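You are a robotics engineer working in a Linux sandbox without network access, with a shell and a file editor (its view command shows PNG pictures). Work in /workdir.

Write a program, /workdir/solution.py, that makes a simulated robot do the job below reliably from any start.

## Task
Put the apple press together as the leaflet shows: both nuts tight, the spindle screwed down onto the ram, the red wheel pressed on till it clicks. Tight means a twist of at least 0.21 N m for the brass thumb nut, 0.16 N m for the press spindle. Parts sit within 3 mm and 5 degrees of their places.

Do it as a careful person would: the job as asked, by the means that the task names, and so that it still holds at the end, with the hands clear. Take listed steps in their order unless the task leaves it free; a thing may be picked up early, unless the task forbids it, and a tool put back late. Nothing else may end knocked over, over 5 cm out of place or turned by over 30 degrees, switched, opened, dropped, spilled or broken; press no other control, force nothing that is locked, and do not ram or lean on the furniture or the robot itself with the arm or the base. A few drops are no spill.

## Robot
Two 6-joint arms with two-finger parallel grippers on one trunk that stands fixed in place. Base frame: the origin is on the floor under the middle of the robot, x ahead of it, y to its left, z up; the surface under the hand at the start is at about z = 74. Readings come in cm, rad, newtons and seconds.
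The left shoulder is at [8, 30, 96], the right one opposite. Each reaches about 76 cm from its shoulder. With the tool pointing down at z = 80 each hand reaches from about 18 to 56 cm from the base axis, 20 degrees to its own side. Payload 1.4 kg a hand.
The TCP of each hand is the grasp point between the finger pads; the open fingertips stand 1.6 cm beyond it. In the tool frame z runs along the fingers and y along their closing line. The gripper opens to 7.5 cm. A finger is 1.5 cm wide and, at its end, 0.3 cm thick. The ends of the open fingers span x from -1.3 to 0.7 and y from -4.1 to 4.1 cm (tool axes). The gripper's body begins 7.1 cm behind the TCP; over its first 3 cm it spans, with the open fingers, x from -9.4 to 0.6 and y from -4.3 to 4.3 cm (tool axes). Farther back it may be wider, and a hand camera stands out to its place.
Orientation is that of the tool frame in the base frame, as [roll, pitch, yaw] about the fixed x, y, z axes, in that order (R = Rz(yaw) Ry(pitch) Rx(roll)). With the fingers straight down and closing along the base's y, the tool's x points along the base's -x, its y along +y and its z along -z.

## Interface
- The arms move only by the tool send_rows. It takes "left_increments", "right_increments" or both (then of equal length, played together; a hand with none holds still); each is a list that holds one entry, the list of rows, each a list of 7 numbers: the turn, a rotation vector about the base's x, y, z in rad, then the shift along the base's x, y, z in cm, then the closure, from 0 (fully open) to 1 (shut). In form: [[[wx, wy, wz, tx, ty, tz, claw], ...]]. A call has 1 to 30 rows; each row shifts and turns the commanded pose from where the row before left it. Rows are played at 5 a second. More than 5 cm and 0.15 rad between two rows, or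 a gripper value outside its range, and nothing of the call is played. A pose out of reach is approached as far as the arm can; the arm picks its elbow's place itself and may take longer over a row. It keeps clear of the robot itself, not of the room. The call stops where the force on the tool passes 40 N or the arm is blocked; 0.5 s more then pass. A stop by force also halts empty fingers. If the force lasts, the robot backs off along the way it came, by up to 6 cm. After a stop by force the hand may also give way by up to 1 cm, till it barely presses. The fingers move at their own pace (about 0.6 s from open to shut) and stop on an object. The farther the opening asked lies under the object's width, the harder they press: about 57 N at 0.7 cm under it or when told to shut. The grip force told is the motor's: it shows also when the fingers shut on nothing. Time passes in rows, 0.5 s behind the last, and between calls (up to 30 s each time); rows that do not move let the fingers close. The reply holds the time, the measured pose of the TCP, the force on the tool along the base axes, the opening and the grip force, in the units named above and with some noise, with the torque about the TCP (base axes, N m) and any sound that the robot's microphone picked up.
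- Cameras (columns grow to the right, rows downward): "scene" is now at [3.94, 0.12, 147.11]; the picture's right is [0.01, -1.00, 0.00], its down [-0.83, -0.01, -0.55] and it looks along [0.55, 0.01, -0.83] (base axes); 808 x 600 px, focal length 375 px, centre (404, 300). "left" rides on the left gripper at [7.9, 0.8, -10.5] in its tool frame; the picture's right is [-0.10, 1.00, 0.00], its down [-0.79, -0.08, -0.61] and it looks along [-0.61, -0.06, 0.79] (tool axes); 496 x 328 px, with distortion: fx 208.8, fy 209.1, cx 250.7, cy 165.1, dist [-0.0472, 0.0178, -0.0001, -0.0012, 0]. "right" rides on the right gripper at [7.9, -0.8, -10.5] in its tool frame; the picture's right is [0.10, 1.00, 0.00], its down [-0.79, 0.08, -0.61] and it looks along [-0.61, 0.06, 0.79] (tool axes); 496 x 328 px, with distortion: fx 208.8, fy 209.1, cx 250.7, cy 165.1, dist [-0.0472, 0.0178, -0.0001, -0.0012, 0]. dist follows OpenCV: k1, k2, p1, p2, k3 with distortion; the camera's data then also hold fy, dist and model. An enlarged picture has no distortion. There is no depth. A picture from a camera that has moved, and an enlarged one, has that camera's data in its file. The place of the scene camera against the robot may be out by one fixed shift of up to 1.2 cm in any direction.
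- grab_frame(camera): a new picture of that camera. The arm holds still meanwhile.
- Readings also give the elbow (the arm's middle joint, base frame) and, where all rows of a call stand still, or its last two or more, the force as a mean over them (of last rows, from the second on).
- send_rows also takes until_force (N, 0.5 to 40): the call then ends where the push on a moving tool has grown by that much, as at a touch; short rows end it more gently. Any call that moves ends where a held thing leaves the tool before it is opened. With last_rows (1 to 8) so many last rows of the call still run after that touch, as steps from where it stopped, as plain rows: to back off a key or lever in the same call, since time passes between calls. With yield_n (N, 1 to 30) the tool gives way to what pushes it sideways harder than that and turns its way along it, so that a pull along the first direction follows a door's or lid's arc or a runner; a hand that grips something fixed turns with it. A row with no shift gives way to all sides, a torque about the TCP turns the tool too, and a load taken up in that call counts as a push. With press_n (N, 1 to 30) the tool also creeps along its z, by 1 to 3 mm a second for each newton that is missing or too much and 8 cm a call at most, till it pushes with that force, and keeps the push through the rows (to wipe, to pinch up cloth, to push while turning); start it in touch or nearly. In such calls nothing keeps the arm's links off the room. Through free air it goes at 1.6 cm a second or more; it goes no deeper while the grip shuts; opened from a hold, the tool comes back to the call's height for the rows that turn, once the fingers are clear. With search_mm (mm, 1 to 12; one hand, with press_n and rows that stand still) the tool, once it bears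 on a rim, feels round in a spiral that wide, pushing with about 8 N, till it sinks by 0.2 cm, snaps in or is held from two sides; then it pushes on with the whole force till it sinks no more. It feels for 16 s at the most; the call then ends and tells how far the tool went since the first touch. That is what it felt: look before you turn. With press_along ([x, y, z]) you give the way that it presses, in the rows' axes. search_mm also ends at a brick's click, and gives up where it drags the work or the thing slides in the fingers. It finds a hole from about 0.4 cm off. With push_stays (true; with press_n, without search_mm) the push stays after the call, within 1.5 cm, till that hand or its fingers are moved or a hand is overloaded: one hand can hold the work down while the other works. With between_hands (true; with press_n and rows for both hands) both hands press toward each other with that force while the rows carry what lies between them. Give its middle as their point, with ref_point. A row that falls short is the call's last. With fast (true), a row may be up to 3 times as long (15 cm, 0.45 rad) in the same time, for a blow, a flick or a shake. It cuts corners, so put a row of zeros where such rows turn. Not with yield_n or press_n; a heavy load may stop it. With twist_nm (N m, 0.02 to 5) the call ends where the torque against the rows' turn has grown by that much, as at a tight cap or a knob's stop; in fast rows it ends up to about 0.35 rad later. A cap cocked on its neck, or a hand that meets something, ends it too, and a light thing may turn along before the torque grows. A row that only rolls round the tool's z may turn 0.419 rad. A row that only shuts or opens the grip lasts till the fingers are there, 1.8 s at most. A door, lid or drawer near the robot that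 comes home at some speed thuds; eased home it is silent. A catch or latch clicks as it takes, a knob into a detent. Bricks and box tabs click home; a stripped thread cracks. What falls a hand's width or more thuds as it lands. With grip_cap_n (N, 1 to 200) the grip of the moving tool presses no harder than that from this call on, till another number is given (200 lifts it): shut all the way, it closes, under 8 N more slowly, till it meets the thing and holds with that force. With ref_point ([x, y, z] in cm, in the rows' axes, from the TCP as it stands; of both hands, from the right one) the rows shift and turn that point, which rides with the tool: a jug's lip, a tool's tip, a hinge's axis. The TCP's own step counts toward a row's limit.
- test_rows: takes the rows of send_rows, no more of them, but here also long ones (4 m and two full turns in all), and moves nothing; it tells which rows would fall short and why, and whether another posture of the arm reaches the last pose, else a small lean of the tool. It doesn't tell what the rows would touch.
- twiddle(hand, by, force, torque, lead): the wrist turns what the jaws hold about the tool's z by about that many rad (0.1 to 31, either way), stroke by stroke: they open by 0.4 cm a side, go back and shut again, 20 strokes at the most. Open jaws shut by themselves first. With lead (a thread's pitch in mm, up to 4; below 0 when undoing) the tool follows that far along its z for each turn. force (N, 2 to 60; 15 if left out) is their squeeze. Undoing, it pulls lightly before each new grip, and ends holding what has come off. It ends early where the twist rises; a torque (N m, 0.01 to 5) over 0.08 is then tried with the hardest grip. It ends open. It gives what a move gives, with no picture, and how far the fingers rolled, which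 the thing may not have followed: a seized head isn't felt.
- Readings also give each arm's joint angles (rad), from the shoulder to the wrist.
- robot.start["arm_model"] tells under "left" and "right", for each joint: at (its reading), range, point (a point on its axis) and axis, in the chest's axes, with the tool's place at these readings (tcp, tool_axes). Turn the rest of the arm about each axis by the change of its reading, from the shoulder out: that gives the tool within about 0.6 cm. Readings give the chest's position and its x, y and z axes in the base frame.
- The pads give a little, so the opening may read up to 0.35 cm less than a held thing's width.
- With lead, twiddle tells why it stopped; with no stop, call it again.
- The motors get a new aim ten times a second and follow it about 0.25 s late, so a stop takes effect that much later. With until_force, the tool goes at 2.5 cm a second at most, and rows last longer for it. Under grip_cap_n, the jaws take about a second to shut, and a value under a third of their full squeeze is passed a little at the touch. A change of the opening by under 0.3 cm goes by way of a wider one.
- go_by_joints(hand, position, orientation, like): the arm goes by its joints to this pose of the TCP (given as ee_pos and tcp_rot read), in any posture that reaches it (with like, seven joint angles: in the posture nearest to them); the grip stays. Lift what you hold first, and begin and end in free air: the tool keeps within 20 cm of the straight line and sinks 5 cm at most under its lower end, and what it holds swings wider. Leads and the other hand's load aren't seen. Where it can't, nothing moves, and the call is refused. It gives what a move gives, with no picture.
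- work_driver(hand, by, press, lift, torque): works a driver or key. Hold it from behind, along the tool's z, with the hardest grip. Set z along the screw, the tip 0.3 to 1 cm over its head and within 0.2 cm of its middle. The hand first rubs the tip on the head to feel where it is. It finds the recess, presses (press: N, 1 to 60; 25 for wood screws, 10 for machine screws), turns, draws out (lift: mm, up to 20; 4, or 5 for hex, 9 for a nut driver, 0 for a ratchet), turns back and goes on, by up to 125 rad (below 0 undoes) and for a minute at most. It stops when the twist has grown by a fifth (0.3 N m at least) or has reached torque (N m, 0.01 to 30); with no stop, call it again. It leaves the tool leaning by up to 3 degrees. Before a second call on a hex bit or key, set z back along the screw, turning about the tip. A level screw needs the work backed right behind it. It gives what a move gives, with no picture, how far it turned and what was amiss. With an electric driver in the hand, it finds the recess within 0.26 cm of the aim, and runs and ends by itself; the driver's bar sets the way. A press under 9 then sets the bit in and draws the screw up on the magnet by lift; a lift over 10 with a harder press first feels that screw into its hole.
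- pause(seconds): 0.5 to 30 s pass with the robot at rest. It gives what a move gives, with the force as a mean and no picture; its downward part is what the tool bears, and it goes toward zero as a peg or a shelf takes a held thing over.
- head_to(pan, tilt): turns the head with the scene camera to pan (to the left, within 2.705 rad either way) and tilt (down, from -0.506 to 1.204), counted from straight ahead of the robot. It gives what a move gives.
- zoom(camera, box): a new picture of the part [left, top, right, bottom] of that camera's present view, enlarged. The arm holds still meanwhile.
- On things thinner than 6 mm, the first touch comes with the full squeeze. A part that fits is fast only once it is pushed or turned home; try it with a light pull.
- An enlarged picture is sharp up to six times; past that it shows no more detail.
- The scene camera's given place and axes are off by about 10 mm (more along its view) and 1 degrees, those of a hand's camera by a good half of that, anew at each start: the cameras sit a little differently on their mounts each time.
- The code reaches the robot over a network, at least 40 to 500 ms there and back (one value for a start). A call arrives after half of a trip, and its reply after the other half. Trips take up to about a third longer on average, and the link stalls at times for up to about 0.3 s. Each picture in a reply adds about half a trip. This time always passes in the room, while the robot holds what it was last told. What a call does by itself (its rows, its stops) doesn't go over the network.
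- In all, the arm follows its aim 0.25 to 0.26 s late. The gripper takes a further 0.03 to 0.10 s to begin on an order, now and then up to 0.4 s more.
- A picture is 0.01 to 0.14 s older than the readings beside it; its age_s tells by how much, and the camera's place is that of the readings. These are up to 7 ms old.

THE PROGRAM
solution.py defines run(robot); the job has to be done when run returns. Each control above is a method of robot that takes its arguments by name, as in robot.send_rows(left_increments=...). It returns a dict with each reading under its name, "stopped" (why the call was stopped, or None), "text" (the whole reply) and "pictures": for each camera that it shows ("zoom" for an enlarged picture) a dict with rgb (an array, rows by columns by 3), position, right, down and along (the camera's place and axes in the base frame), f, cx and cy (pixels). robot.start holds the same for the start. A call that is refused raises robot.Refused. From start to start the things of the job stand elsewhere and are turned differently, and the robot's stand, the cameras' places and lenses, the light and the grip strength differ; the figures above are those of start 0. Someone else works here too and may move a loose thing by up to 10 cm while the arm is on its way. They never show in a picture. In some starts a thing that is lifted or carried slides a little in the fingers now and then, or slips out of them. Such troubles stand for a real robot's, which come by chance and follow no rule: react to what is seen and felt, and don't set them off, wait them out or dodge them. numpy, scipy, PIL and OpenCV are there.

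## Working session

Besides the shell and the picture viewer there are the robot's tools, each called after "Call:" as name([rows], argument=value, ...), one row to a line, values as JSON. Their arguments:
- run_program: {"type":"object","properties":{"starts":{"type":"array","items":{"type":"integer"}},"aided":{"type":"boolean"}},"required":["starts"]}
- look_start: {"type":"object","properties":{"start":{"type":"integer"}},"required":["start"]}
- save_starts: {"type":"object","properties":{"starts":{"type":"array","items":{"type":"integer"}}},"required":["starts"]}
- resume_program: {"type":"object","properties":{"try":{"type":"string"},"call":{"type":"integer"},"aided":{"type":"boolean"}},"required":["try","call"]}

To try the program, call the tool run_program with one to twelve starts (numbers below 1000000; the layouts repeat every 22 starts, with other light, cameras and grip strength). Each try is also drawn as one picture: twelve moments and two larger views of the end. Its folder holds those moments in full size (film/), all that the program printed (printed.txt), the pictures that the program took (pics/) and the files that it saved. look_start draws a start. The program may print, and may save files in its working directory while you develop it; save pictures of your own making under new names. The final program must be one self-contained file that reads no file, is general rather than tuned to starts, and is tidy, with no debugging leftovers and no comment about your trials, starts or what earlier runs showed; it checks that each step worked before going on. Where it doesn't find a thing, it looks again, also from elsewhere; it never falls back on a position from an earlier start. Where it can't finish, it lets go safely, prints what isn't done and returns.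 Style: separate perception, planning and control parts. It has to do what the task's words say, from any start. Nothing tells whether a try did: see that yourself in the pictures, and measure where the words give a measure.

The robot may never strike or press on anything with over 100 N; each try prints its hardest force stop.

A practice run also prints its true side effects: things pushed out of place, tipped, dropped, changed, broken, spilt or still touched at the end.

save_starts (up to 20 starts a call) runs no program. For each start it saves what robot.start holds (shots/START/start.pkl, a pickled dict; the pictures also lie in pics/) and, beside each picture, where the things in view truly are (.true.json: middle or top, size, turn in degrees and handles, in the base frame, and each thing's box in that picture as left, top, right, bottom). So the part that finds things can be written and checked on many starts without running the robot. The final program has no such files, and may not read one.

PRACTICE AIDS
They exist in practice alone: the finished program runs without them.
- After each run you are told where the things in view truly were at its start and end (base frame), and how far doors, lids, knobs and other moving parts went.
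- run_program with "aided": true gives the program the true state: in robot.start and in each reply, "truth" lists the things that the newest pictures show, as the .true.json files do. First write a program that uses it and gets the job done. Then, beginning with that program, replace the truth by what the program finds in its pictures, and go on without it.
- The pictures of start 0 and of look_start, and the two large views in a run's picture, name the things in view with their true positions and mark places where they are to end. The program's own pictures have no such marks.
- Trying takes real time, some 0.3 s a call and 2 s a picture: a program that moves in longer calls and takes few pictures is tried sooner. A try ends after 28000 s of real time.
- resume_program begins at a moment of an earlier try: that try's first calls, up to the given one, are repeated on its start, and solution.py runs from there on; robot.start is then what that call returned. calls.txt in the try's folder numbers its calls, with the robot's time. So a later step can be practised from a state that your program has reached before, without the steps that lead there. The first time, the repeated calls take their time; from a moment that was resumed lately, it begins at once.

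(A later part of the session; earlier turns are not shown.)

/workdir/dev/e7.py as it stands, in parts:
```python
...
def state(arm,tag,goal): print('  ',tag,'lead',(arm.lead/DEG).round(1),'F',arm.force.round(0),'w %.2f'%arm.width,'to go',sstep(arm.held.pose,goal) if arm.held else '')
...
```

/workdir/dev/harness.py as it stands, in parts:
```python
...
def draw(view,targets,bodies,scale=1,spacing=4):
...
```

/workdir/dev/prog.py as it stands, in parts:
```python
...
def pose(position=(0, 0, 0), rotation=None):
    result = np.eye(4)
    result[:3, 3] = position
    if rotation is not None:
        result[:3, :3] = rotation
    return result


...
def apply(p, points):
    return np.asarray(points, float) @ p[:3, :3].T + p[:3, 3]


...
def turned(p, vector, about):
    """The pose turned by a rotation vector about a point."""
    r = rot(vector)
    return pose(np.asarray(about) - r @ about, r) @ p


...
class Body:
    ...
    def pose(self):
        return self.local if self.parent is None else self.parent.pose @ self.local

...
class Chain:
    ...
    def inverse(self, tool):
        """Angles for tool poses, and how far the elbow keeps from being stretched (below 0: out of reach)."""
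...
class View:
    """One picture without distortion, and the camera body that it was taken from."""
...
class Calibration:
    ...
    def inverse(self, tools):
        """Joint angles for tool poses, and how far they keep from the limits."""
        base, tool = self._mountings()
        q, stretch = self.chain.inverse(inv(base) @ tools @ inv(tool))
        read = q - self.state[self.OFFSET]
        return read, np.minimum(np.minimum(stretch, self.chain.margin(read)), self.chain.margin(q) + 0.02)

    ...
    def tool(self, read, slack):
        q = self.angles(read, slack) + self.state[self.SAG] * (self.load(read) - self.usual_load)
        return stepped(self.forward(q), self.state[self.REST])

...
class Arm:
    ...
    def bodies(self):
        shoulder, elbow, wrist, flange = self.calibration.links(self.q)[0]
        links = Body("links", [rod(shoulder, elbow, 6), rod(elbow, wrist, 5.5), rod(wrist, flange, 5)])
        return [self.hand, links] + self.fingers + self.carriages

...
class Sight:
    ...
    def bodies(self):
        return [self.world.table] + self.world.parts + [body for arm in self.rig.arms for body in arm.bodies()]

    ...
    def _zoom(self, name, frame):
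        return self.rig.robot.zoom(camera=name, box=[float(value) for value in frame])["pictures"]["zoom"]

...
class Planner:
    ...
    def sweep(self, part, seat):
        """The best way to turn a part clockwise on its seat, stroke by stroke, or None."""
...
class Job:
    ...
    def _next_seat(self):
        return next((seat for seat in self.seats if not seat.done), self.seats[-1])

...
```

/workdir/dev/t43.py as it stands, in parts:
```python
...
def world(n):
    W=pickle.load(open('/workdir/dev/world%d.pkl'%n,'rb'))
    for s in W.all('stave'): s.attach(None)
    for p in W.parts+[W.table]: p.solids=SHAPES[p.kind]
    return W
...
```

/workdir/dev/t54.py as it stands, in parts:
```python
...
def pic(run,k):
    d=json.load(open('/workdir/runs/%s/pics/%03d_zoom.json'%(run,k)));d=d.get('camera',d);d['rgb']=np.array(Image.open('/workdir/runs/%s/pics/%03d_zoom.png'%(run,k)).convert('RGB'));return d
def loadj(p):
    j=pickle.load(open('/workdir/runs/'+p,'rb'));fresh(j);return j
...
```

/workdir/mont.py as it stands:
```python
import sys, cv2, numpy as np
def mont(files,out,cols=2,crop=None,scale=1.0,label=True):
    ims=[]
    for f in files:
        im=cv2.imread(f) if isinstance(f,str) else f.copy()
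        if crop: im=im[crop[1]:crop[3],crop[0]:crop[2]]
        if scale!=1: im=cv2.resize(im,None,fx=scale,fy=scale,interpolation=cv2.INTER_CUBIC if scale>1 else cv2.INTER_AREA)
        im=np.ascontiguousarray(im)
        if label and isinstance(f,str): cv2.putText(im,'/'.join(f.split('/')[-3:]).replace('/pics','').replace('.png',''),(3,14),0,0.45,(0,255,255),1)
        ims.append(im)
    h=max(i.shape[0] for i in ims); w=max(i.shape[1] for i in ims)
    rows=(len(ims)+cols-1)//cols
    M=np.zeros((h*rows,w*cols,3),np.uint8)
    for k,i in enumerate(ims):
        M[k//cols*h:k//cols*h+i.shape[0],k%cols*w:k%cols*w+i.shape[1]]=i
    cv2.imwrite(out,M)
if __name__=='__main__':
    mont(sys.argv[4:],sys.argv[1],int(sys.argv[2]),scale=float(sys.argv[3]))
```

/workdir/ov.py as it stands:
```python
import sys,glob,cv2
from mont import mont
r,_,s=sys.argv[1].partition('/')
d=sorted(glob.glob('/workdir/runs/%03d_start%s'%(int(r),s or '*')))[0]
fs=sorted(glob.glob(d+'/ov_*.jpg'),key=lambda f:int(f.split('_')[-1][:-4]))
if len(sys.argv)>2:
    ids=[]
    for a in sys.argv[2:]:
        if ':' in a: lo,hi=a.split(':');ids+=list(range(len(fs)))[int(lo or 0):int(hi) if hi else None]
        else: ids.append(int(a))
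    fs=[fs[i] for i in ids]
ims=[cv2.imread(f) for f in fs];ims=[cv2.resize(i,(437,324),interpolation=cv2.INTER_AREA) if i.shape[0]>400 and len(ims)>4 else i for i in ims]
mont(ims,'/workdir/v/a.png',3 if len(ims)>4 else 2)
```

```bash
cd /workdir; cat src/40_edges.py
```

```text
# =============================================================================
# Perception: fitting the models' edges to pictures
# =============================================================================

def ramp(value, low, high):
    return np.clip((value - low) / (high - low), 0, 1)


def material_odds(rgb):
    """How well each colour suits each material (first axis), from 0 to 1."""
    r, g, b = np.moveaxis(rgb, -1, 0)
    value = np.maximum(np.maximum(r, g), b)
    coloured = ramp((r - b) / (value + 0.06), 0.15, 0.3)
    yellowish = ramp((g - b) / np.maximum(r - b, 0.02), 0.2, 0.36)
    dark = ramp(value, 0.42, 0.24) * (1 - coloured)
    wood = coloured * yellowish
    red = np.maximum(coloured * (1 - yellowish), ramp(value, 0.14, 0.08))
    return np.stack([red, wood, np.maximum(wood, 0.5 * dark), 1 - 0.85 * coloured, np.maximum(dark, ramp(value, 0.3, 0.15)),
                     dark, (1 - coloured) * ramp(value, 0.1, 0.3), np.full_like(r, 0.8)])


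class Camera(Body):
    """A camera, with the gains that make the table look plain grey in its pictures."""

    def __init__(self, name, picture, where, parent=None):
        super().__init__(name, [], where, parent, spread(0.7, 0.7))
        self.f, self.centre = picture["f"], np.array([picture["cx"], picture["cy"]])
        self.size = np.array(np.shape(picture["rgb"])[1::-1], float)
        self.gain = np.ones(3)

    def frame_round(self, points, border, zoom):
        """The box to enlarge, by zoom at the most, so as to see some points with a border in cm."""
        seen = apply(inv(self.pose), points)
        pixels = np.vstack([(seen[:, :2] + sign * border) * self.f / np.maximum(seen[:, 2:], 3) for sign in (-1, 1)])
        low, high = (np.clip(corner + self.centre, 0, self.size) for corner in (pixels.min(0), pixels.max(0)))
        half = np.clip(np.max((high - low) / self.size), 1 / zoom, 1) * self.size / 2
        middle = np.clip((low + high) / 2, half, self.size - half)
        return [*(middle - half), *(middle + half)]

    def balance(self, view, table_points):
        colours = view.sample(view.project(table_points[view.shows(table_points)])[0][None])[0]
        change = 0.76 / np.median(colours[colours.sum(1) >= np.percentile(colours.sum(1), 40)], 0)
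        self.gain = self.gain * change
        view.image *= change.astype(np.float32)


def camera_pose(picture):
    u, _, vt = np.linalg.svd(np.column_stack([picture["right"], picture["down"], picture["along"]]))
    return pose(picture["position"], u @ vt)


class View:
    """One picture without distortion, and the camera body that it was taken from."""

    def __init__(self, picture, camera):
        self.image = np.asarray(picture["rgb"], np.float32) * (camera.gain / 255).astype(np.float32)
        self.f = float(picture["f"])
        self.centre = np.array([picture["cx"], picture["cy"]], float) - 0.5
        self.size = np.array(self.image.shape[1::-1])
        self.camera = camera

    def project(self, points):
        """Pixels and depths of points."""
        p = apply(inv(self.camera.pose), points)
        return self.centre + self.f * p[..., :2] / np.maximum(p[..., 2:], 1e-3), p[..., 2]

    def rays(self, pixels):
        flat = (np.asarray(pixels, float) - self.centre) / self.f
        return unit(np.concatenate([flat, np.ones(flat.shape[:-1] + (1,))], -1)) @ self.camera.pose[:3, :3].T

    def on_plane(self, pixels, height):
        eye, rays = self.camera.position, self.rays(pixels)
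        return eye + rays * ((height - eye[2]) / np.minimum(rays[..., 2], -1e-3))[..., None]

    def shows(self, points, border=4):
        pixels, depth = self.project(points)
        return (depth > 2) & np.all((pixels > border) & (pixels < self.size - 1 - border), -1)

    def sample(self, pixels):
        flat = pixels.reshape(len(pixels), -1, 2).astype(np.float32)
        colours = cv2.remap(self.image, flat[..., 0], flat[..., 1], cv2.INTER_LINEAR, borderMode=cv2.BORDER_REPLICATE)
        return colours.reshape(pixels.shape[:-1] + (3,))


def cast(bodies, eye, rays):
    """Distance, material, normal and body number of what each ray meets first."""
    depth, material = np.full(len(rays), np.inf), np.full(len(rays), ROOM)
    normal, owner = np.zeros((len(rays), 3)), np.full(len(rays), -1)
    for number, body in enumerate(bodies):
        if not body.solids:
            continue
        where = body.pose
        local_eye, local_rays = apply(inv(where), eye), rays @ where[:3, :3]
        offsets = np.array([s.centre for s in body.solids]) - local_eye
        limits = np.sum(offsets ** 2, 1) - np.array([s.reach for s in body.solids]) ** 2
        near = (local_rays @ offsets.T > np.sqrt(np.maximum(limits, 0))) | (limits < 0)
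        for k in np.flatnonzero(near.any(0)):
            chosen = np.flatnonzero(near[:, k])
            t, normals = body.solids[k].hit(local_eye, local_rays[chosen])
            first = t < depth[chosen]
            chosen = chosen[first]
            depth[chosen], normal[chosen] = t[first], normals[first] @ where[:3, :3].T
            material[chosen], owner[chosen] = body.solids[k].material, number
    return depth, material, normal, owner


class Edges:
    """The edge points of some bodies that a view should show, with what lies on their two sides."""

    def __init__(self, view, targets, bodies, spacing):
        eye = view.camera.position
        pieces = []
        for number, body in enumerate(targets):
            where = body.pose
            local_eye = apply(inv(where), eye)
            for solid in body.solids:
                step = max(spacing * np.linalg.norm(solid.centre - local_eye) / view.f, 0.15)
                p, t, insets = solid.edges(local_eye, step)
                pieces.append((apply(where, p), t @ where[:3, :3].T, insets @ where[:3, :3].T, np.full(len(p), number)))
        points, tangents, insets, owner = map(np.concatenate, zip(*pieces))
        sight = unit(points - eye)
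        keep = np.flatnonzero(view.shows(points) & (np.abs(np.sum(sight * tangents, 1)) < 0.98))
        length = np.linalg.norm(points[keep] - eye, axis=1)
        keep = keep[cast(bodies, eye, sight[keep])[0] > length - 0.08]
        across = unit(np.cross(sight[keep], tangents[keep]))
        sides = [cast(bodies, eye, unit(sight[keep] + sign * 1.6 / view.f * across)) for sign in (-1, 1)]
        (depth_a, material_a, normal_a, _), (depth_b, material_b, normal_b, _) = sides
        length = np.linalg.norm(points[keep] - eye, axis=1)
        gap = np.abs(np.minimum(depth_a, 1e3) - np.minimum(depth_b, 1e3))
        real = (material_a != material_b) | (np.sum(normal_a * normal_b, 1) < 0.6) | (gap > 1.5)
        real &= np.minimum(depth_a, depth_b) > length - 1.2
        keep = keep[real]
        self.points, self.owner = points[keep] + insets[keep], owner[keep]
        self.materials = np.stack([material_a[real], material_b[real]], 1)
        self.pixels, self.depth = view.project(self.points)
        along = unit(view.project(self.points + 0.01 * tangents[keep])[0] - self.pixels)
        self.normals = along[:, ::-1] * (1, -1)
        ahead = view.project(self.points + 0.01 * across[real])[0] - self.pixels
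        self.normals *= np.sign(np.sum(ahead * self.normals, 1))[:, None]
        scale = view.f / self.depth[:, None]
        slant = np.sum(self.normals * (self.pixels - view.centre), 1, keepdims=True) / view.f
        self.gradient = (scale * np.hstack([self.normals, -slant])) @ view.camera.pose[:3, :3].T

    def search(self, view, reach, count=4):
        """Offsets and weights of the likeliest picture edges across each point, within its reach in pixels."""
        widest = int(np.max(reach))
        steps = np.arange(-widest - 3, widest + 4)
        line = self.pixels[:, None] + steps[:, None] * self.normals[:, None]
        along = 1.3 * self.normals[:, None, ::-1] * (1, -1)
        colours = (view.sample(line - along) + view.sample(line) + view.sample(line + along)) / 3
        change = np.linalg.norm(colours[:, 2:] - colours[:, :-2], axis=-1)
        before, middle, after = change[:, 1:-3], change[:, 2:-2], change[:, 3:-1]
        odds = material_odds(colours)
        rows = np.arange(len(line))
        first, second = odds[self.materials[:, 0], rows], odds[self.materials[:, 1], rows]
        suits = (0.04 + 0.96 * np.maximum(first[:, :-6], first[:, 1:-5])) \
            * (0.04 + 0.96 * np.maximum(second[:, 6:], second[:, 5:-1]))
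        faint = 0.03 + 0.05 * colours[:, 3:-3].mean(-1)
        inside = np.all((line[:, 3:-3] > 1) & (line[:, 3:-3] < view.size - 2), -1) \
            & (np.abs(steps[3:-3]) <= np.reshape(reach, (-1, 1)))
        weight = middle ** 2 / (middle ** 2 + (2 * faint) ** 2) * suits * inside \
            * ((middle >= before) & (middle > after) & (middle > 0.6 * faint))
        offset = steps[3:-3] + 0.5 * (before - after) / np.minimum(before - 2 * middle + after, -1e-6)
        best = np.argsort(-weight, 1)[:, :count]
        weights = np.take_along_axis(weight, best, 1)
        return np.where(weights > 0, np.take_along_axis(offset, best, 1), 0), weights


class Fit:
    """Moves the free bodies, within their covariances, till the targets' edges meet those in the views."""

    OUTLIER = 0.06
    REDUNDANCY = 6.0

    def __init__(self, views, targets, bodies, free, passes=3, seek=True):
        self.views, self.targets, self.bodies, self.free = views, targets, bodies, free
        self.start = [body.local for body in free]
        self.root = block_diag(*[np.linalg.cholesky(body.cov + 1e-12 * np.eye(6)) for body in free])
        self.state = np.zeros(len(self.root))
        self.cov = np.eye(len(self.root))
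        self.support = {body: 0.0 for body in targets}
        self.seen = {body: 0 for body in targets}
        self.expected = {body: 0 for body in targets}
        self.random = np.random.default_rng(0)
        doubt = np.eye(len(self.root)) * seek
        for turn in range(passes):
            if not self._measure(doubt, 9 if turn == 0 else 6):
                break
            self.state = self._seek(doubt) if seek and turn == 0 else self._settle(self.state, (3, 2, 1.4, 1, 1, 1))
            self._place()
            self._judge()
            doubt = 4 * self.cov + 0.01 * seek * np.eye(len(self.root))

    def _measure(self, doubt, spacing):
        """Linearise every edge point's offset and look for picture edges near it."""
        parts = []
        for view in self.views:
            edges = Edges(view, self.targets, self.bodies, spacing)
            if len(edges.points) < 3:
                continue
            jacobian = np.hstack([self._slopes(view, edges, body) for body in self.free]) @ self.root
            deviation = np.sqrt(np.sum(jacobian @ doubt * jacobian, 1))
            reach = np.clip(3 * np.minimum(deviation, np.percentile(deviation, 96)) + 3, 5, 90)
            offsets, weights = edges.search(view, reach, 7 if reach.max() > 12 else 3)
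            noise = np.hypot(0.5, 0.025 * view.f / edges.depth)
            parts.append((jacobian, offsets + (jacobian @ self.state)[:, None], weights, noise, edges.owner))
        if parts:
            width = max(part[1].shape[1] for part in parts)
            self.jacobian, self.noise, self.owner = (np.concatenate([p[k] for p in parts]) for k in (0, 3, 4))
            self.offsets, self.weights = (
                np.vstack([np.pad(p[k], ((0, 0), (0, width - p[k].shape[1]))) for p in parts]) for k in (1, 2))
        return bool(parts)

    def _slopes(self, view, edges, body):
        moves = np.array([body in target.lineage() for target in self.targets], float)[edges.owner]
        moves -= body in view.camera.lineage()
        axes = np.eye(3) if body.parent is None else body.parent.pose[:3, :3]
        turning = np.cross(edges.points - body.position, edges.gradient)
        return moves[:, None] * np.hstack([turning @ axes, edges.gradient @ axes])

    def _matches(self, state, width):
        errors = self.offsets - (self.jacobian @ state)[:, None]
        return errors, self.weights * np.exp(-0.5 * (errors / width[:, None]) ** 2)

    def _score(self, state):
        matches = self._matches(state, 1.5 * self.noise)[1].max(1)
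        return np.sum(np.log1p(matches / self.OUTLIER)) / self.REDUNDANCY - 0.5 * state @ state

    def _settle(self, state, widths):
        for width in widths:
            sigma = self.noise * width
            errors, matches = self._matches(state, 1.5 * sigma)
            shares = matches / (self.OUTLIER + matches.sum(1, keepdims=True)) / (sigma ** 2 * self.REDUNDANCY)[:, None]
            self.information = (self.jacobian.T * shares.sum(1)) @ self.jacobian + np.eye(len(state))
            state = state + np.linalg.solve(self.information, self.jacobian.T @ np.sum(shares * errors, 1) - state)
        return state

    def _seek(self, doubt):
        """Try many states at random, and settle the most promising ones."""
        rows = self.random.permutation(len(self.noise))[:300]
        jacobian, offsets, weights = self.jacobian[rows], self.offsets[rows], self.weights[rows]
        width = np.maximum(0.2 * np.linalg.norm(jacobian, axis=1), 1.5 * self.noise[rows])
        states = self.random.standard_normal((1200, len(self.state))) * self.random.uniform(0.4, 1.4, (1200, 1))
        for shrink in (0.25, 0.12, 0):
            errors = ((offsets - (states @ jacobian.T)[..., None]) / width[:, None]).astype(np.float32)
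            scores = np.log1p((weights * np.exp(-0.5 * errors ** 2)).max(2) / 0.2).sum(1) - 0.5 * np.sum(states ** 2, 1)
            best = states[np.argsort(-scores)[:12]]
            states = np.vstack([best, np.repeat(best, 30, 0) + shrink * self.random.standard_normal((360, len(doubt)))])
            width = np.maximum(0.6 * width, 1.5 * self.noise[rows])
        coarse = max(np.median(width / self.noise[rows]), 2)
        schedule = np.concatenate([np.geomspace(coarse, 1, 8), [1, 1]])
        settled = [self._settle(state, schedule) for state in [self.state, *best[:8]]]
        return self._scan(self._settle(max(settled, key=self._score), (1,)))

    def _scan(self, state):
        """Search along the directions that mostly unmatched edges would tell about, such as a stave's length."""
        possible = (self.jacobian.T / (self.REDUNDANCY * self.noise ** 2)) @ self.jacobian + np.eye(len(state))
        for direction in unit(eigh(possible, self.information)[1].T[:-3:-1]):
            line = state + np.outer(np.linspace(-3, 3, 61), direction)
            state = self._settle(max(line, key=self._score), (1.5, 1, 1))
        return state

    def _place(self):
        for body, start, step in zip(self.free, self.start, (self.root @ self.state).reshape(-1, 6)):
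            body.local = stepped(start, step)

    def _judge(self):
        self.cov = np.linalg.inv(self.information)
        found = self._matches(self.state, 2 * self.noise)[1].max(1) > 0.12
        for number, body in enumerate(self.targets):
            own = found[self.owner == number]
            self.expected[body], self.seen[body] = len(own), int(own.sum())
            self.support[body] = float(own.sum() / max(len(own), 1))

    def _rows(self, body):
        return self.root[6 * self.free.index(body):][:6]

    def covariance(self, body):
        return self._rows(body) @ self.cov @ self._rows(body).T

    def recall(self, body, local, cov):
        """Take in where a body was seen before, unless it has clearly moved since."""
        miss, trust = step_between(body.local, local), np.linalg.inv(self.covariance(body) + cov)
        if miss @ trust @ miss < 20:
            gain = self.cov @ self._rows(body).T @ trust
            self.state, self.cov = self.state + gain @ miss, self.cov - gain @ self._rows(body) @ self.cov
            self._place()

    def undo(self):
        for body, start in zip(self.free, self.start):
            body.local = start
```

```bash
cd /workdir; python3 ov.py 47/8 308:312; cp v/a.png v/b.png; python3 ov.py 47/8 124:128
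```

```text
(no output)
```

View /workdir/v/b.png

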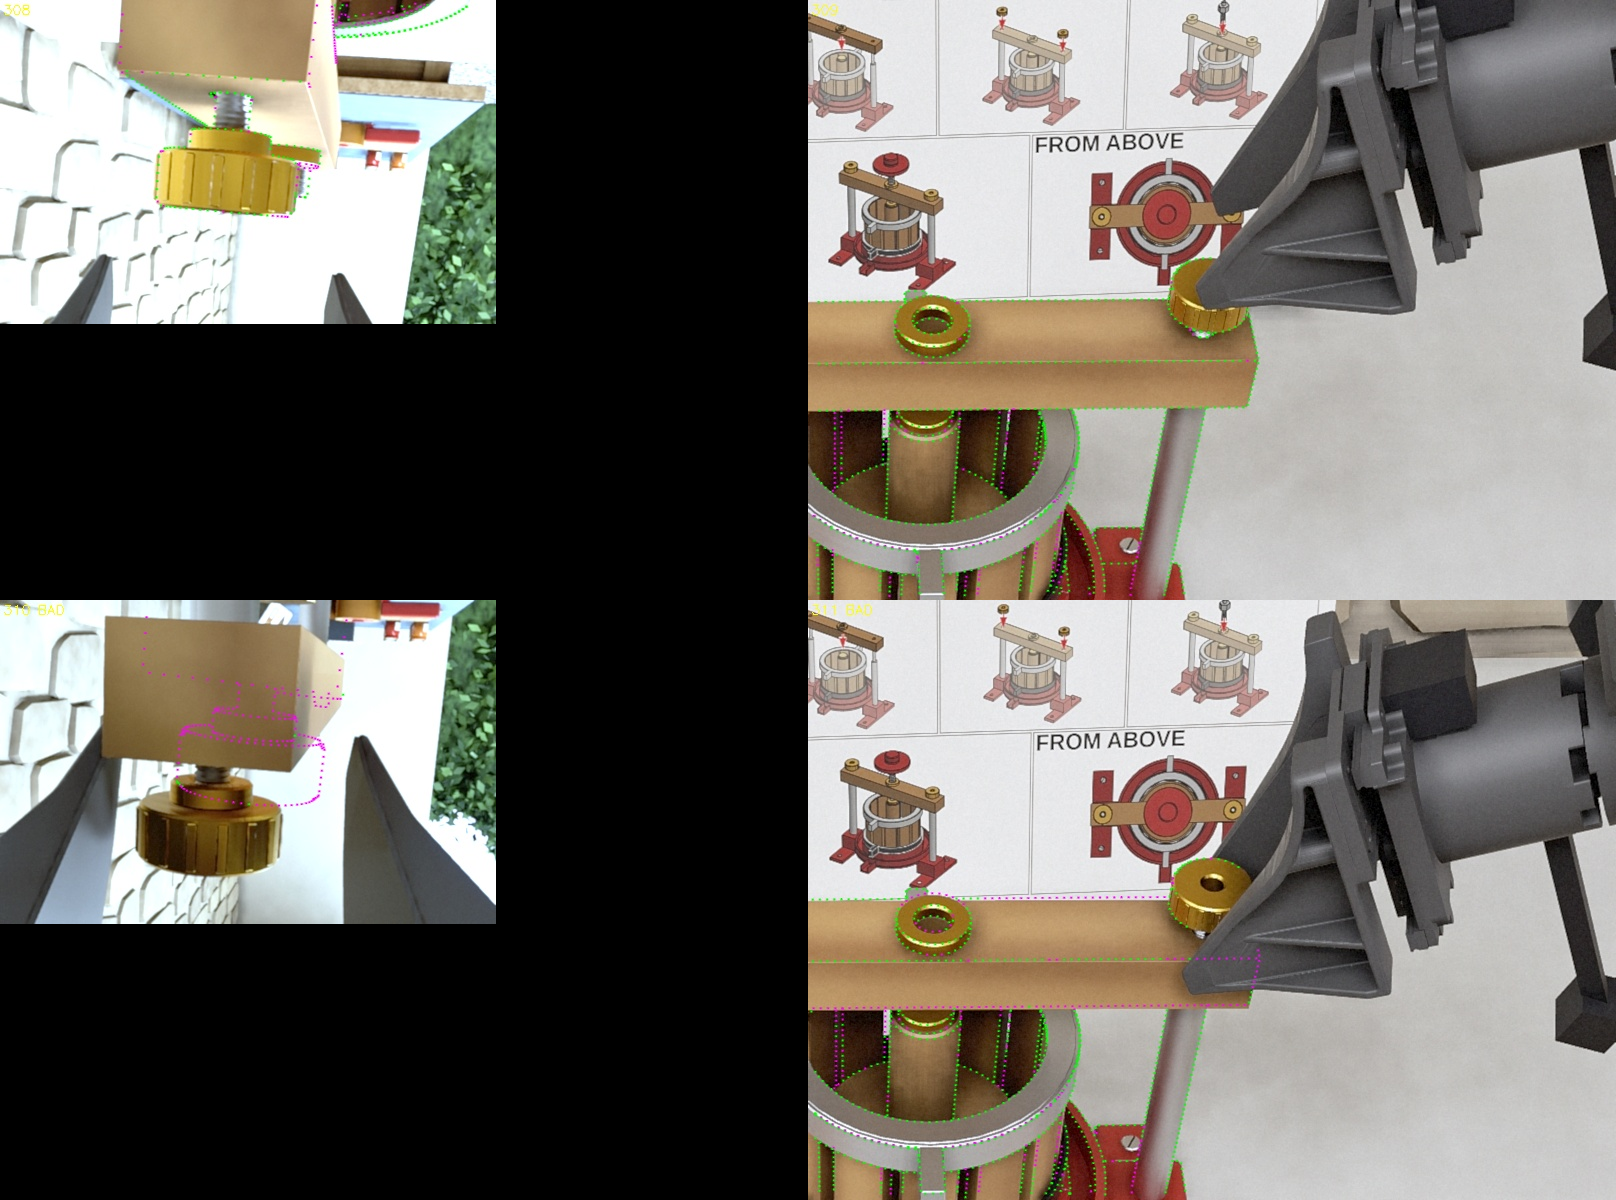

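View /workdir/v/a.png

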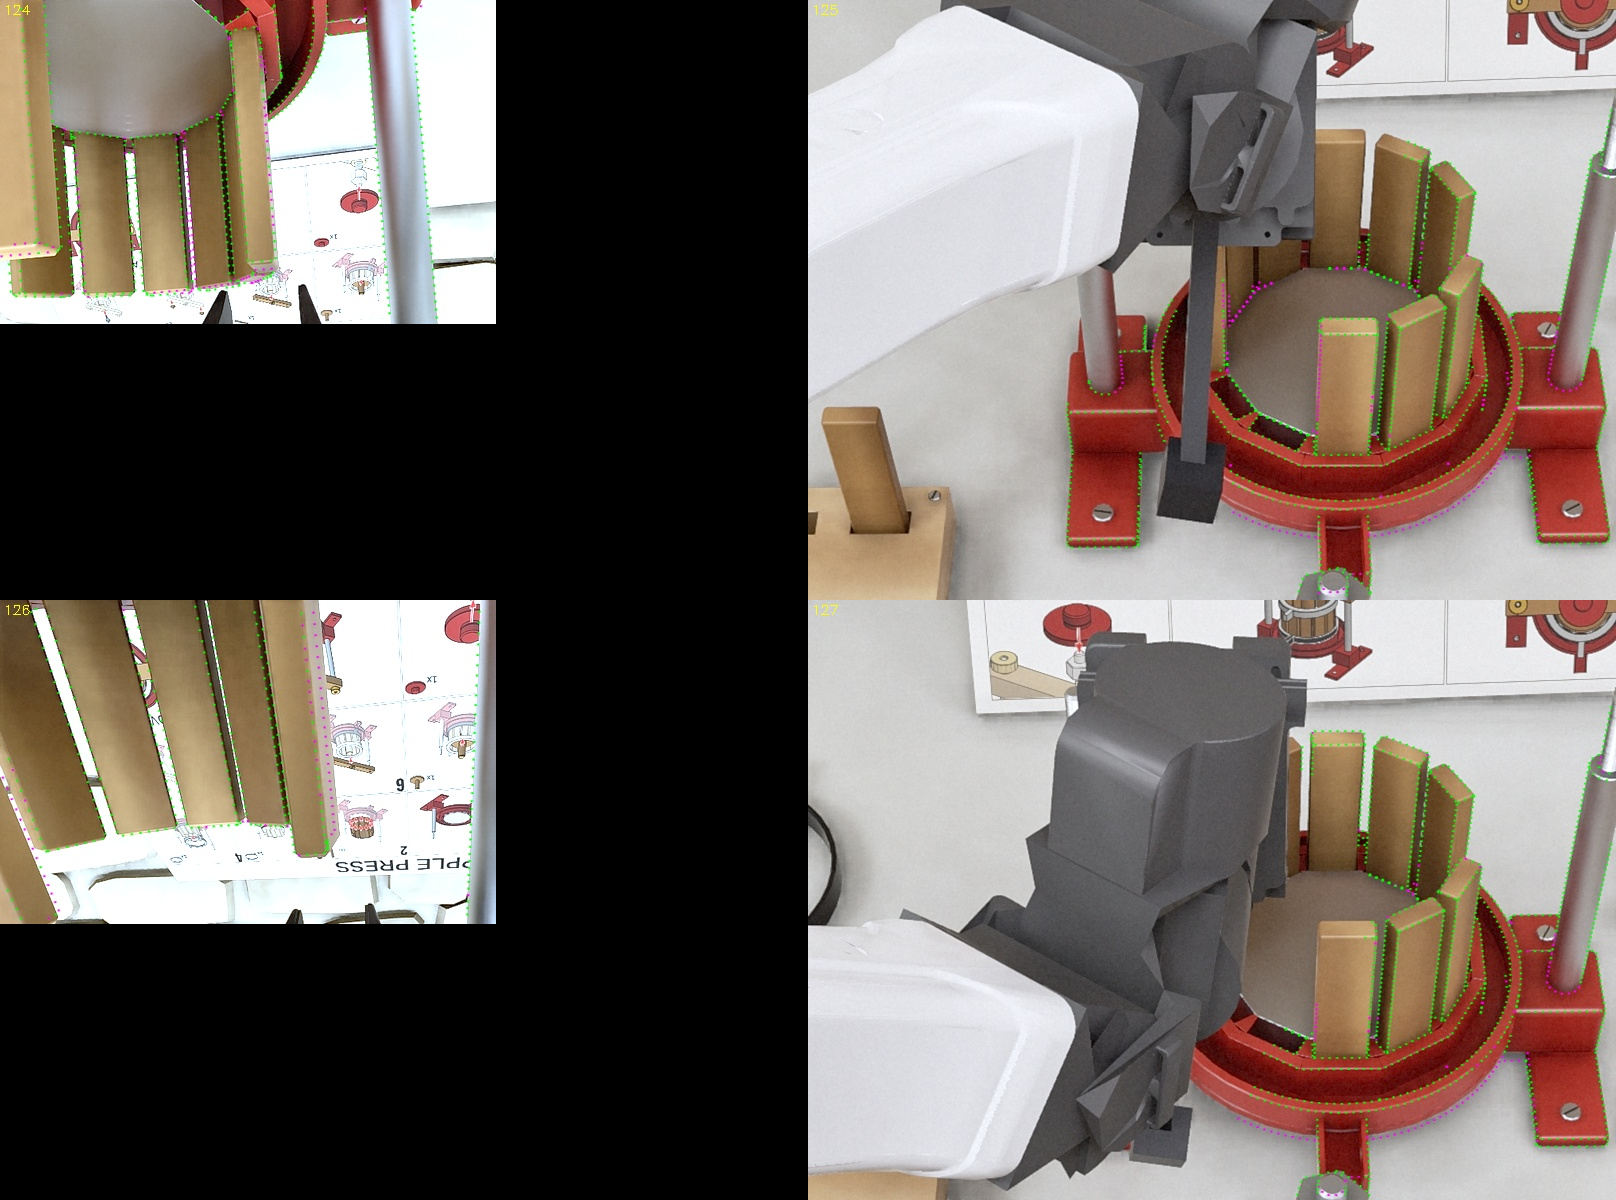

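```bash
cd /workdir; cat src/60_calibration.py; sed -n 995,1012p runs/047_start8/calls.txt | cut -c1-250; cat dev/harness.py
```

```text
# =============================================================================
# Calibration: from the motors' readings to the true pose of a tool
# =============================================================================

class Calibration:
    """A Kalman filter over an arm's errors, fed with what its hand camera sees.

    Its state holds the joints' offsets, their sag under load and their play,
    an error of the base and of the tool, and a rest that fades as the arm moves.
    """

    OFFSET, SAG, PLAY, BASE, TOOL, REST = (slice(k, k + 6) for k in range(0, 36, 6))
    REST_COV = spread(0.15, 0.08)

    def __init__(self, chain):
        self.chain = chain
        self.state = np.zeros(36)
        self.state[self.PLAY] = -DEG * np.array([0.16, 0.05, 0.05, 0.06, 0.07, 0.04])
        joints = DEG * np.array([2, 2, 2, 3, 3, 3, 0, 0.05, 0.08, 0.4, 0.4, 0, 0.07, 0.04, 0.04, 0.05, 0.05, 0.03])
        self.cov = block_diag(np.diag(joints ** 2), spread((0.5, 0.5, 0), 1.3), spread(0.5, 0.2), self.REST_COV)
        self.usual_load = self.load(np.array([0, 0.4, 1.5, 0.6, 0, 0]))

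    def load(self, q):
        """Torque of the arm's own weight at each joint, in N m."""
        points, r = self.chain.frames(q)
        axes = np.array([Z, r[1][:, 1], r[2][:, 1], r[3][:, 1], -r[4][:, 0], r[5][:, 2]])
        centres = np.array([points[0], (points[1] + points[2]) / 2, (points[2] + points[3]) / 2,
                            points[3] + r[3] @ (-3, 0, 5), points[4] + 2 * r[4][:, 2], points[5] + 8 * r[5][:, 2]])
        weights = np.outer([0, 0.137, 0.098, 0.044, 0.039, 0.069], -Z)
        return np.array([axes[j] @ np.cross(centres[j:] - points[j], weights[j:]).sum(0) for j in range(6)])

    def _mountings(self):
        base, tool = self.state[self.BASE], self.state[self.TOOL]
        return shifted(turned(np.eye(4), base[:3], self.chain.origin), base[3:]), stepped(np.eye(4), tool)

    def forward(self, q):
        """Tool poses at joint angles, without the small errors that depend on load and motion."""
        base, tool = self._mountings()
        return base @ self.chain.forward(q + self.state[self.OFFSET]) @ tool

    def inverse(self, tools):
        """Joint angles for tool poses, and how far they keep from the limits."""
        base, tool = self._mountings()
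        q, stretch = self.chain.inverse(inv(base) @ tools @ inv(tool))
        read = q - self.state[self.OFFSET]
        return read, np.minimum(np.minimum(stretch, self.chain.margin(read)), self.chain.margin(q) + 0.02)

    def links(self, q):
        """Shoulder, elbow, wrist and flange, and the rotation of the wrist's link."""
        points, r = self.chain.frames(q + self.state[self.OFFSET])
        return [apply(self._mountings()[0], p) for p in points[1:5]], r[3]

    def angles(self, read, slack):
        """The angles behind the joints' play; slack tells on which side of it each motor lies."""
        return read + self.state[self.PLAY] * slack

    def tool(self, read, slack):
        q = self.angles(read, slack) + self.state[self.SAG] * (self.load(read) - self.usual_load)
        return stepped(self.forward(q), self.state[self.REST])

    def _slopes(self, read, slack):
        joints = self.chain.jacobian(read + self.state[self.OFFSET])
        tool = self.forward(read)
        base = np.eye(6)
        base[3:, :3] = np.cross(np.eye(3), tool[:3, 3] - self.chain.origin).T
        return np.hstack([joints, joints * (self.load(read) - self.usual_load), joints * slack, base,
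                          block_diag(tool[:3, :3], tool[:3, :3]), np.eye(6)])

    def doubt(self, read, slack):
        slopes = self._slopes(read, slack)
        return slopes @ self.cov @ slopes.T

    def fade(self, share):
        """Forget a share of the rest."""
        keep = np.ones(36)
        keep[self.REST] = np.sqrt(1 - share)
        self.state *= keep
        self.cov *= np.outer(keep, keep)
        self.cov[self.REST, self.REST] += share * self.REST_COV

    def learn(self, read, slack, seen, seen_cov):
        """Take in a tool pose that was fitted with this filter's doubt as its prior."""
        slopes, prior = self._slopes(read, slack), self.doubt(read, slack)
        gain = self.cov @ slopes.T @ np.linalg.inv(prior)
        for _ in range(2):
            self.state += gain @ step_between(self.tool(read, slack), seen)
        self.cov -= gain @ (prior - seen_cov) @ gain.T
        self.cov = (self.cov + self.cov.T) / 2
995 1560.7 s send_rows
996 1564.7 s send_rows
997 1565.7 s send_rows
998 1569.5 s send_rows
999 1572.3 s send_rows
1000 1573.3 s send_rows
1001 1576.1 s send_rows
1002 1578.9 s send_rows
1003 1580.8 s send_rows
1004 1584.8 s send_rows
1005 1585.8 s send_rows
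1006 1589.5 s send_rows
1007 1589.6 s zoom
1008 1589.7 s zoom
1009 1590.9 s go_by_joints
1010 1591.7 s go_by_joints
1011 1593.3 s send_rows
1012 1600.0 s send_rows
import sys,pickle,os,time,importlib
sys.path.insert(0,'/workdir/dev');sys.path.insert(0,'/workdir')
import prog
from prog import *
from mont import mont
np.set_printoptions(precision=2,suppress=True,linewidth=170)
class Counted:
    def __init__(s,robot,n=0): s.r=robot;s.n=n;s.start=robot.start;s.Refused=robot.Refused;s.t=0
    def __getattr__(s,k):
        if k.startswith('__') or k in('r','n'): raise AttributeError(k)
        f=getattr(s.r,k)
        def g(**kw):
            s.n+=1;r=f(**kw);s.t=r.get('time_s',s.t);return r
        return g
    def __reduce__(s): return (int,(s.n,))
def save(obj,name): pickle.dump(obj,open(name+'.pkl','wb'));print('checkpoint',name,'call',obj.rig.robot.n)
def load(path,robot):
    o=pickle.load(open(path,'rb'));o.rig.robot=Counted(robot,o.rig.robot);fresh(o);return o
def fresh(o):
    for p in o.world.parts+[o.world.table]: p.solids=SHAPES[p.kind]
    for a in o.rig.arms:
        a.hand.solids=palm_solids(a.side)
        for sign,f,c in zip((-1,1),a.fingers,a.carriages): f.solids=finger_solids(sign);c.solids=carriage_solids(sign,sign==a.side)
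def draw(view,targets,bodies,scale=1,spacing=4):
    im=(255*np.clip(view.image[...,::-1],0,1)**.7).astype('uint8')
    im=cv2.resize(im,None,fx=scale,fy=scale,interpolation=cv2.INTER_CUBIC)
    if not targets: return im
    e=Edges(view,targets,bodies,spacing)
    if len(e.pixels)==0: return im
    o,w=e.search(view,4,2); ok=((np.abs(o)<1.5)&(w>.12)).any(1)
    for p,k in zip(e.pixels,ok):
        q=(p+.5)*scale-.5
        cv2.circle(im,(int(round(q[0]*16)),int(round(q[1]*16))),8,(0,255,0) if k else (255,0,255),-1,cv2.LINE_AA,4)
    return im
NP=[0]
def snap(view,targets,bodies,tag=''):
    im=draw(view,targets,bodies,1,7);cv2.putText(im,'%d %s'%(NP[0],tag),(3,14),0,.45,(0,255,255),1);cv2.imwrite('ov_%03d.jpg'%NP[0],im);NP[0]+=1
def tool(p,az,tilt,roll=0): return pose(p,rot(Z*az*DEG)@rot(Y*(np.pi-tilt*DEG))@rot(Z*roll*DEG))
def truth_world():
    cl,D,_,locs=pickle.load(open('/workdir/dev/cam1.pkl','rb'))
    w=World();kinds=['stave']*12+['black hoop','flanged hoop','ram','beam','rack','press','nut','nut','wheel','block','spindle']
    w.parts=[Part(k,l,cov=spread(1,.15)) for k,l in zip(kinds,locs)]
    w.screens=[Body('leaflet',[box(ROOM,(18,40),(-20,20),(0,27))],w.one('press').pose)]
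    return w,cl
def sstep(a,b):
    s=step_between(a,b);return 'turn %s shift %s'%((s[:3]/DEG).round(1),s[3:].round(2))

import builtins
_log=[None]
def _print(*a,**k):
    if os.getcwd().startswith('/workdir/runs'):
        with open('log.txt','a') as f: builtins.print(*a,file=f)
    else: builtins.print(*a,**k)
print=_print;prog.print=_print
```

```bash
cd /workdir/dev; cat > t58.py <<'E'
from t54 import *
for s in (24,25,26,29):
    j=loadj('047_start8/s%02d.pkl'%s);a=j.rig.right;seat=j._next_seat();p=seat.part
    print('pinch',(apply(a.pose,PINCH)-p.position).round(2),'q',(a.q/DEG).round(1),'lead',(a.lead/DEG).round(2),'slack',a.slack.round(1),'F',a.force,a.torque)
    print('   cmd pinch',(apply(a.calibration.tool(a.aim,a.slack),PINCH)-p.position).round(2), 'lean',np.arccos(-a.pose[2,2])/DEG, 'sd',np.sqrt(np.diag(a.hand.cov)).round(3))
    print(a.calibration.state.round(3))
sw=j.planner.sweep(p,seat);print(sw.arm.name,sw.grasp.lean,sw.angle/DEG,sw.rating)
for k in np.linspace(0,1,9):
    T=turned(sw.where@sw.grasp.tool,-Z*sw.angle*k,sw.where[:3,3]);q,m=a.calibration.inverse(T);print((q/DEG).round(0),m.round(2))
E
python3 t58.py
```

```text
pinch [ 0.26 -0.24  1.14] q [  1.6  51.5  47.5  48.7  59.2 -61.4] lead [-0.16  1.4  -1.29  1.47  0.7  -0.04] slack [-0.9  1.  -1.   1.   1.  -1. ] F [-11.5   2.6  -2.2] [-0.06  0.03 -0.08]
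   cmd pinch [ 0.17 -0.3   0.52] lean 64.35625941033271 sd [0.   0.   0.   0.09 0.09 0.08]
[-0.    0.01 -0.01  0.1   0.03 -0.    0.    0.    0.    0.    0.01  0.   -0.   -0.   -0.   -0.   -0.   -0.    0.   -0.01  0.    0.22  0.4  -0.84 -0.    0.   -0.   -0.12
  0.07 -0.1  -0.    0.   -0.   -0.    0.   -0.  ]
pinch [ 0.24 -0.18  1.14] q [  1.6  51.4  47.9  48.3  59.1 -61. ] lead [-0.25  1.48 -1.37  1.55  0.87 -0.41] slack [-0.9  1.  -1.   1.   1.  -1. ] F [-14.7   2.8  -2.6] [-0.08  0.04 -0.05]
   cmd pinch [ 0.14 -0.28  0.51] lean 64.22798745173301 sd [0.   0.   0.   0.08 0.09 0.08]
[-0.    0.01 -0.01  0.1   0.03 -0.    0.    0.    0.    0.    0.01  0.   -0.   -0.   -0.   -0.   -0.   -0.    0.   -0.01  0.    0.23  0.4  -0.82 -0.    0.   -0.   -0.11
  0.06 -0.1   0.    0.   -0.    0.   -0.   -0.  ]
pinch [ 0.27 -0.2   1.34] q [  1.6  51.7  47.2  48.7  59.2 -61.4] lead [-0.23  1.25 -0.55  0.86  0.73 -0.03] slack [-0.7  1.  -1.   1.   1.  -0.8] F [-14.1   3.4  -3.2] [-0.06  0.02 -0.12]
   cmd pinch [ 0.18 -0.31  0.53] lean 64.30679839529567 sd [0.   0.   0.   0.08 0.08 0.08]
[-0.    0.01 -0.01  0.1   0.03 -0.    0.    0.    0.    0.    0.01  0.   -0.   -0.   -0.   -0.   -0.   -0.    0.   -0.01  0.    0.22  0.41 -0.88 -0.    0.   -0.   -0.13
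  0.07 -0.11 -0.    0.   -0.   -0.    0.   -0.  ]
pinch [-0.05 -0.17  0.25] q [  1.6  52.9  47.9  49.   59.5 -61.9] lead [-0.21  0.05 -0.42 -0.25  0.44  0.48] slack [-0.8  1.  -1.  -1.   1.   1. ] F [-3.4  0.5 -1. ] [-0.07 -0.04  0.  ]
   cmd pinch [ 0.13 -0.26  0.53] lean 64.06448566263897 sd [0.   0.   0.   0.08 0.08 0.08]
[-0.    0.01 -0.01  0.11  0.03 -0.    0.    0.    0.    0.    0.01  0.   -0.   -0.   -0.   -0.   -0.   -0.    0.   -0.01  0.    0.21  0.41 -0.93 -0.    0.   -0.   -0.15
  0.08 -0.11 -0.    0.    0.   -0.    0.    0.  ]
right -65 124.0 1.228743546757127
[  2.  52.  48.  48.  60. -61.] 0.2
[  3.  36.  80.  12.  50. -36.] 0.47
[  6.  29.  94.  -6.  35. -20.] 0.6
[ 10.  24. 102. -15.  18.  -9.] 0.67
[ 15.  23. 105. -18.  -1.  -0.] 0.69
[ 20.  24. 103. -16. -19.   9.] 0.67
[ 25.  28.  96.  -8. -37.  19.] 0.61
[ 28.  35.  82.   9. -52.  34.] 0.49
[ 30.  49.  54.  43. -63.  58.] 0.25
```

```bash
cd /workdir/dev; ls ../runs/047_start8/pics | wc -l; ls ../runs/047_start8/pics | tail -5; grep -c zoom ../runs/047_start8/calls.txt; head -1008 ../runs/047_start8/calls.txt | grep -c zoom; cat ../runs/047_start8/pics/$(ls ../runs/047_start8/pics | grep json | sed -n 100p)
```

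```text
1006
995_zoom.png
998_zoom.json
998_zoom.png
999_zoom.json
999_zoom.png
500
400
{"position": [4.24, 0.0, 147.43], "right": [0.0, -1.0, 0.0], "down": [-0.8136, 0.0, -0.5814], "along": [0.5814, 0.0, -0.8136], "f": 927.8, "cx": 1212.0, "cy": 660.0, "age_s": 0.033}
```

```bash
cd /workdir/dev; ls ../runs/047_start8/pics | sort -n | awk -F_ '$1>=1000 && $1<=1012' | head; ls ../runs/047_start8/pics | sort -n | tail -3; cat > t59.py <<'E'
from t54 import *
j=loadj('047_start8/s24.pkl');a=j.rig.right
import glob
ks=sorted(int(os.path.basename(f).split('_')[0]) for f in glob.glob('/workdir/runs/047_start8/pics/*_zoom.json'))
print([k for k in ks if 975<k<1030])
E
python3 t59.py
```

```text
1001_zoom.json
1001_zoom.png
1002_zoom.json
1002_zoom.png
1007_zoom.json
1007_zoom.png
1008_zoom.json
1008_zoom.png
1012_zoom.json
1012_zoom.png
1370_zoom.png
1371_zoom.json
1371_zoom.png
[979, 980, 987, 988, 990, 991, 992, 993, 994, 995, 998, 999, 1001, 1002, 1007, 1008, 1012, 1013, 1015, 1016, 1020, 1021, 1023, 1024]
```

```bash
cd /workdir/dev; cat > t59.py <<'E'
from t54 import *
j=loadj('047_start8/s24.pkl');a=j.rig.right
import glob
ks=sorted(int(os.path.basename(f).split('_')[0]) for f in glob.glob('/workdir/runs/047_start8/pics/*_zoom.json'))
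print(len(ks),ks[396:402])
ims=[]
for k,cam in ((ks[398],a.camera),(ks[399],j.sight.head)):
    p=pic('047_start8',k);print({x:p[x] for x in p if x!='rgb'})
    v=View(p,cam);ims.append(draw(v,a.fingers+[a.hand,j.world.one('beam')],j.sight.bodies(),1.3 if cam is not a.camera else 2))
mont(ims,'/workdir/v/a.png',2)
E
python3 t59.py
```

```text
500 [1044, 1045, 1068, 1069, 1075, 1076]
{'position': [60.14, -29.09, 94.61], 'right': [-0.9621, 0.176, -0.208], 'down': [-0.2364, -0.1594, 0.9584], 'along': [0.1356, 0.9714, 0.195], 'f': 646.1, 'cx': 248.3, 'cy': 191.9, 'age_s': 0.022}
{'position': [4.25, -0.01, 147.43], 'right': [0.0, -1.0, 0.0], 'down': [-0.8136, 0.0, -0.5814], 'along': [0.5814, 0.0, -0.8136], 'f': 1855.6, 'cx': 30.2, 'cy': 702.6, 'age_s': 0.033}
```

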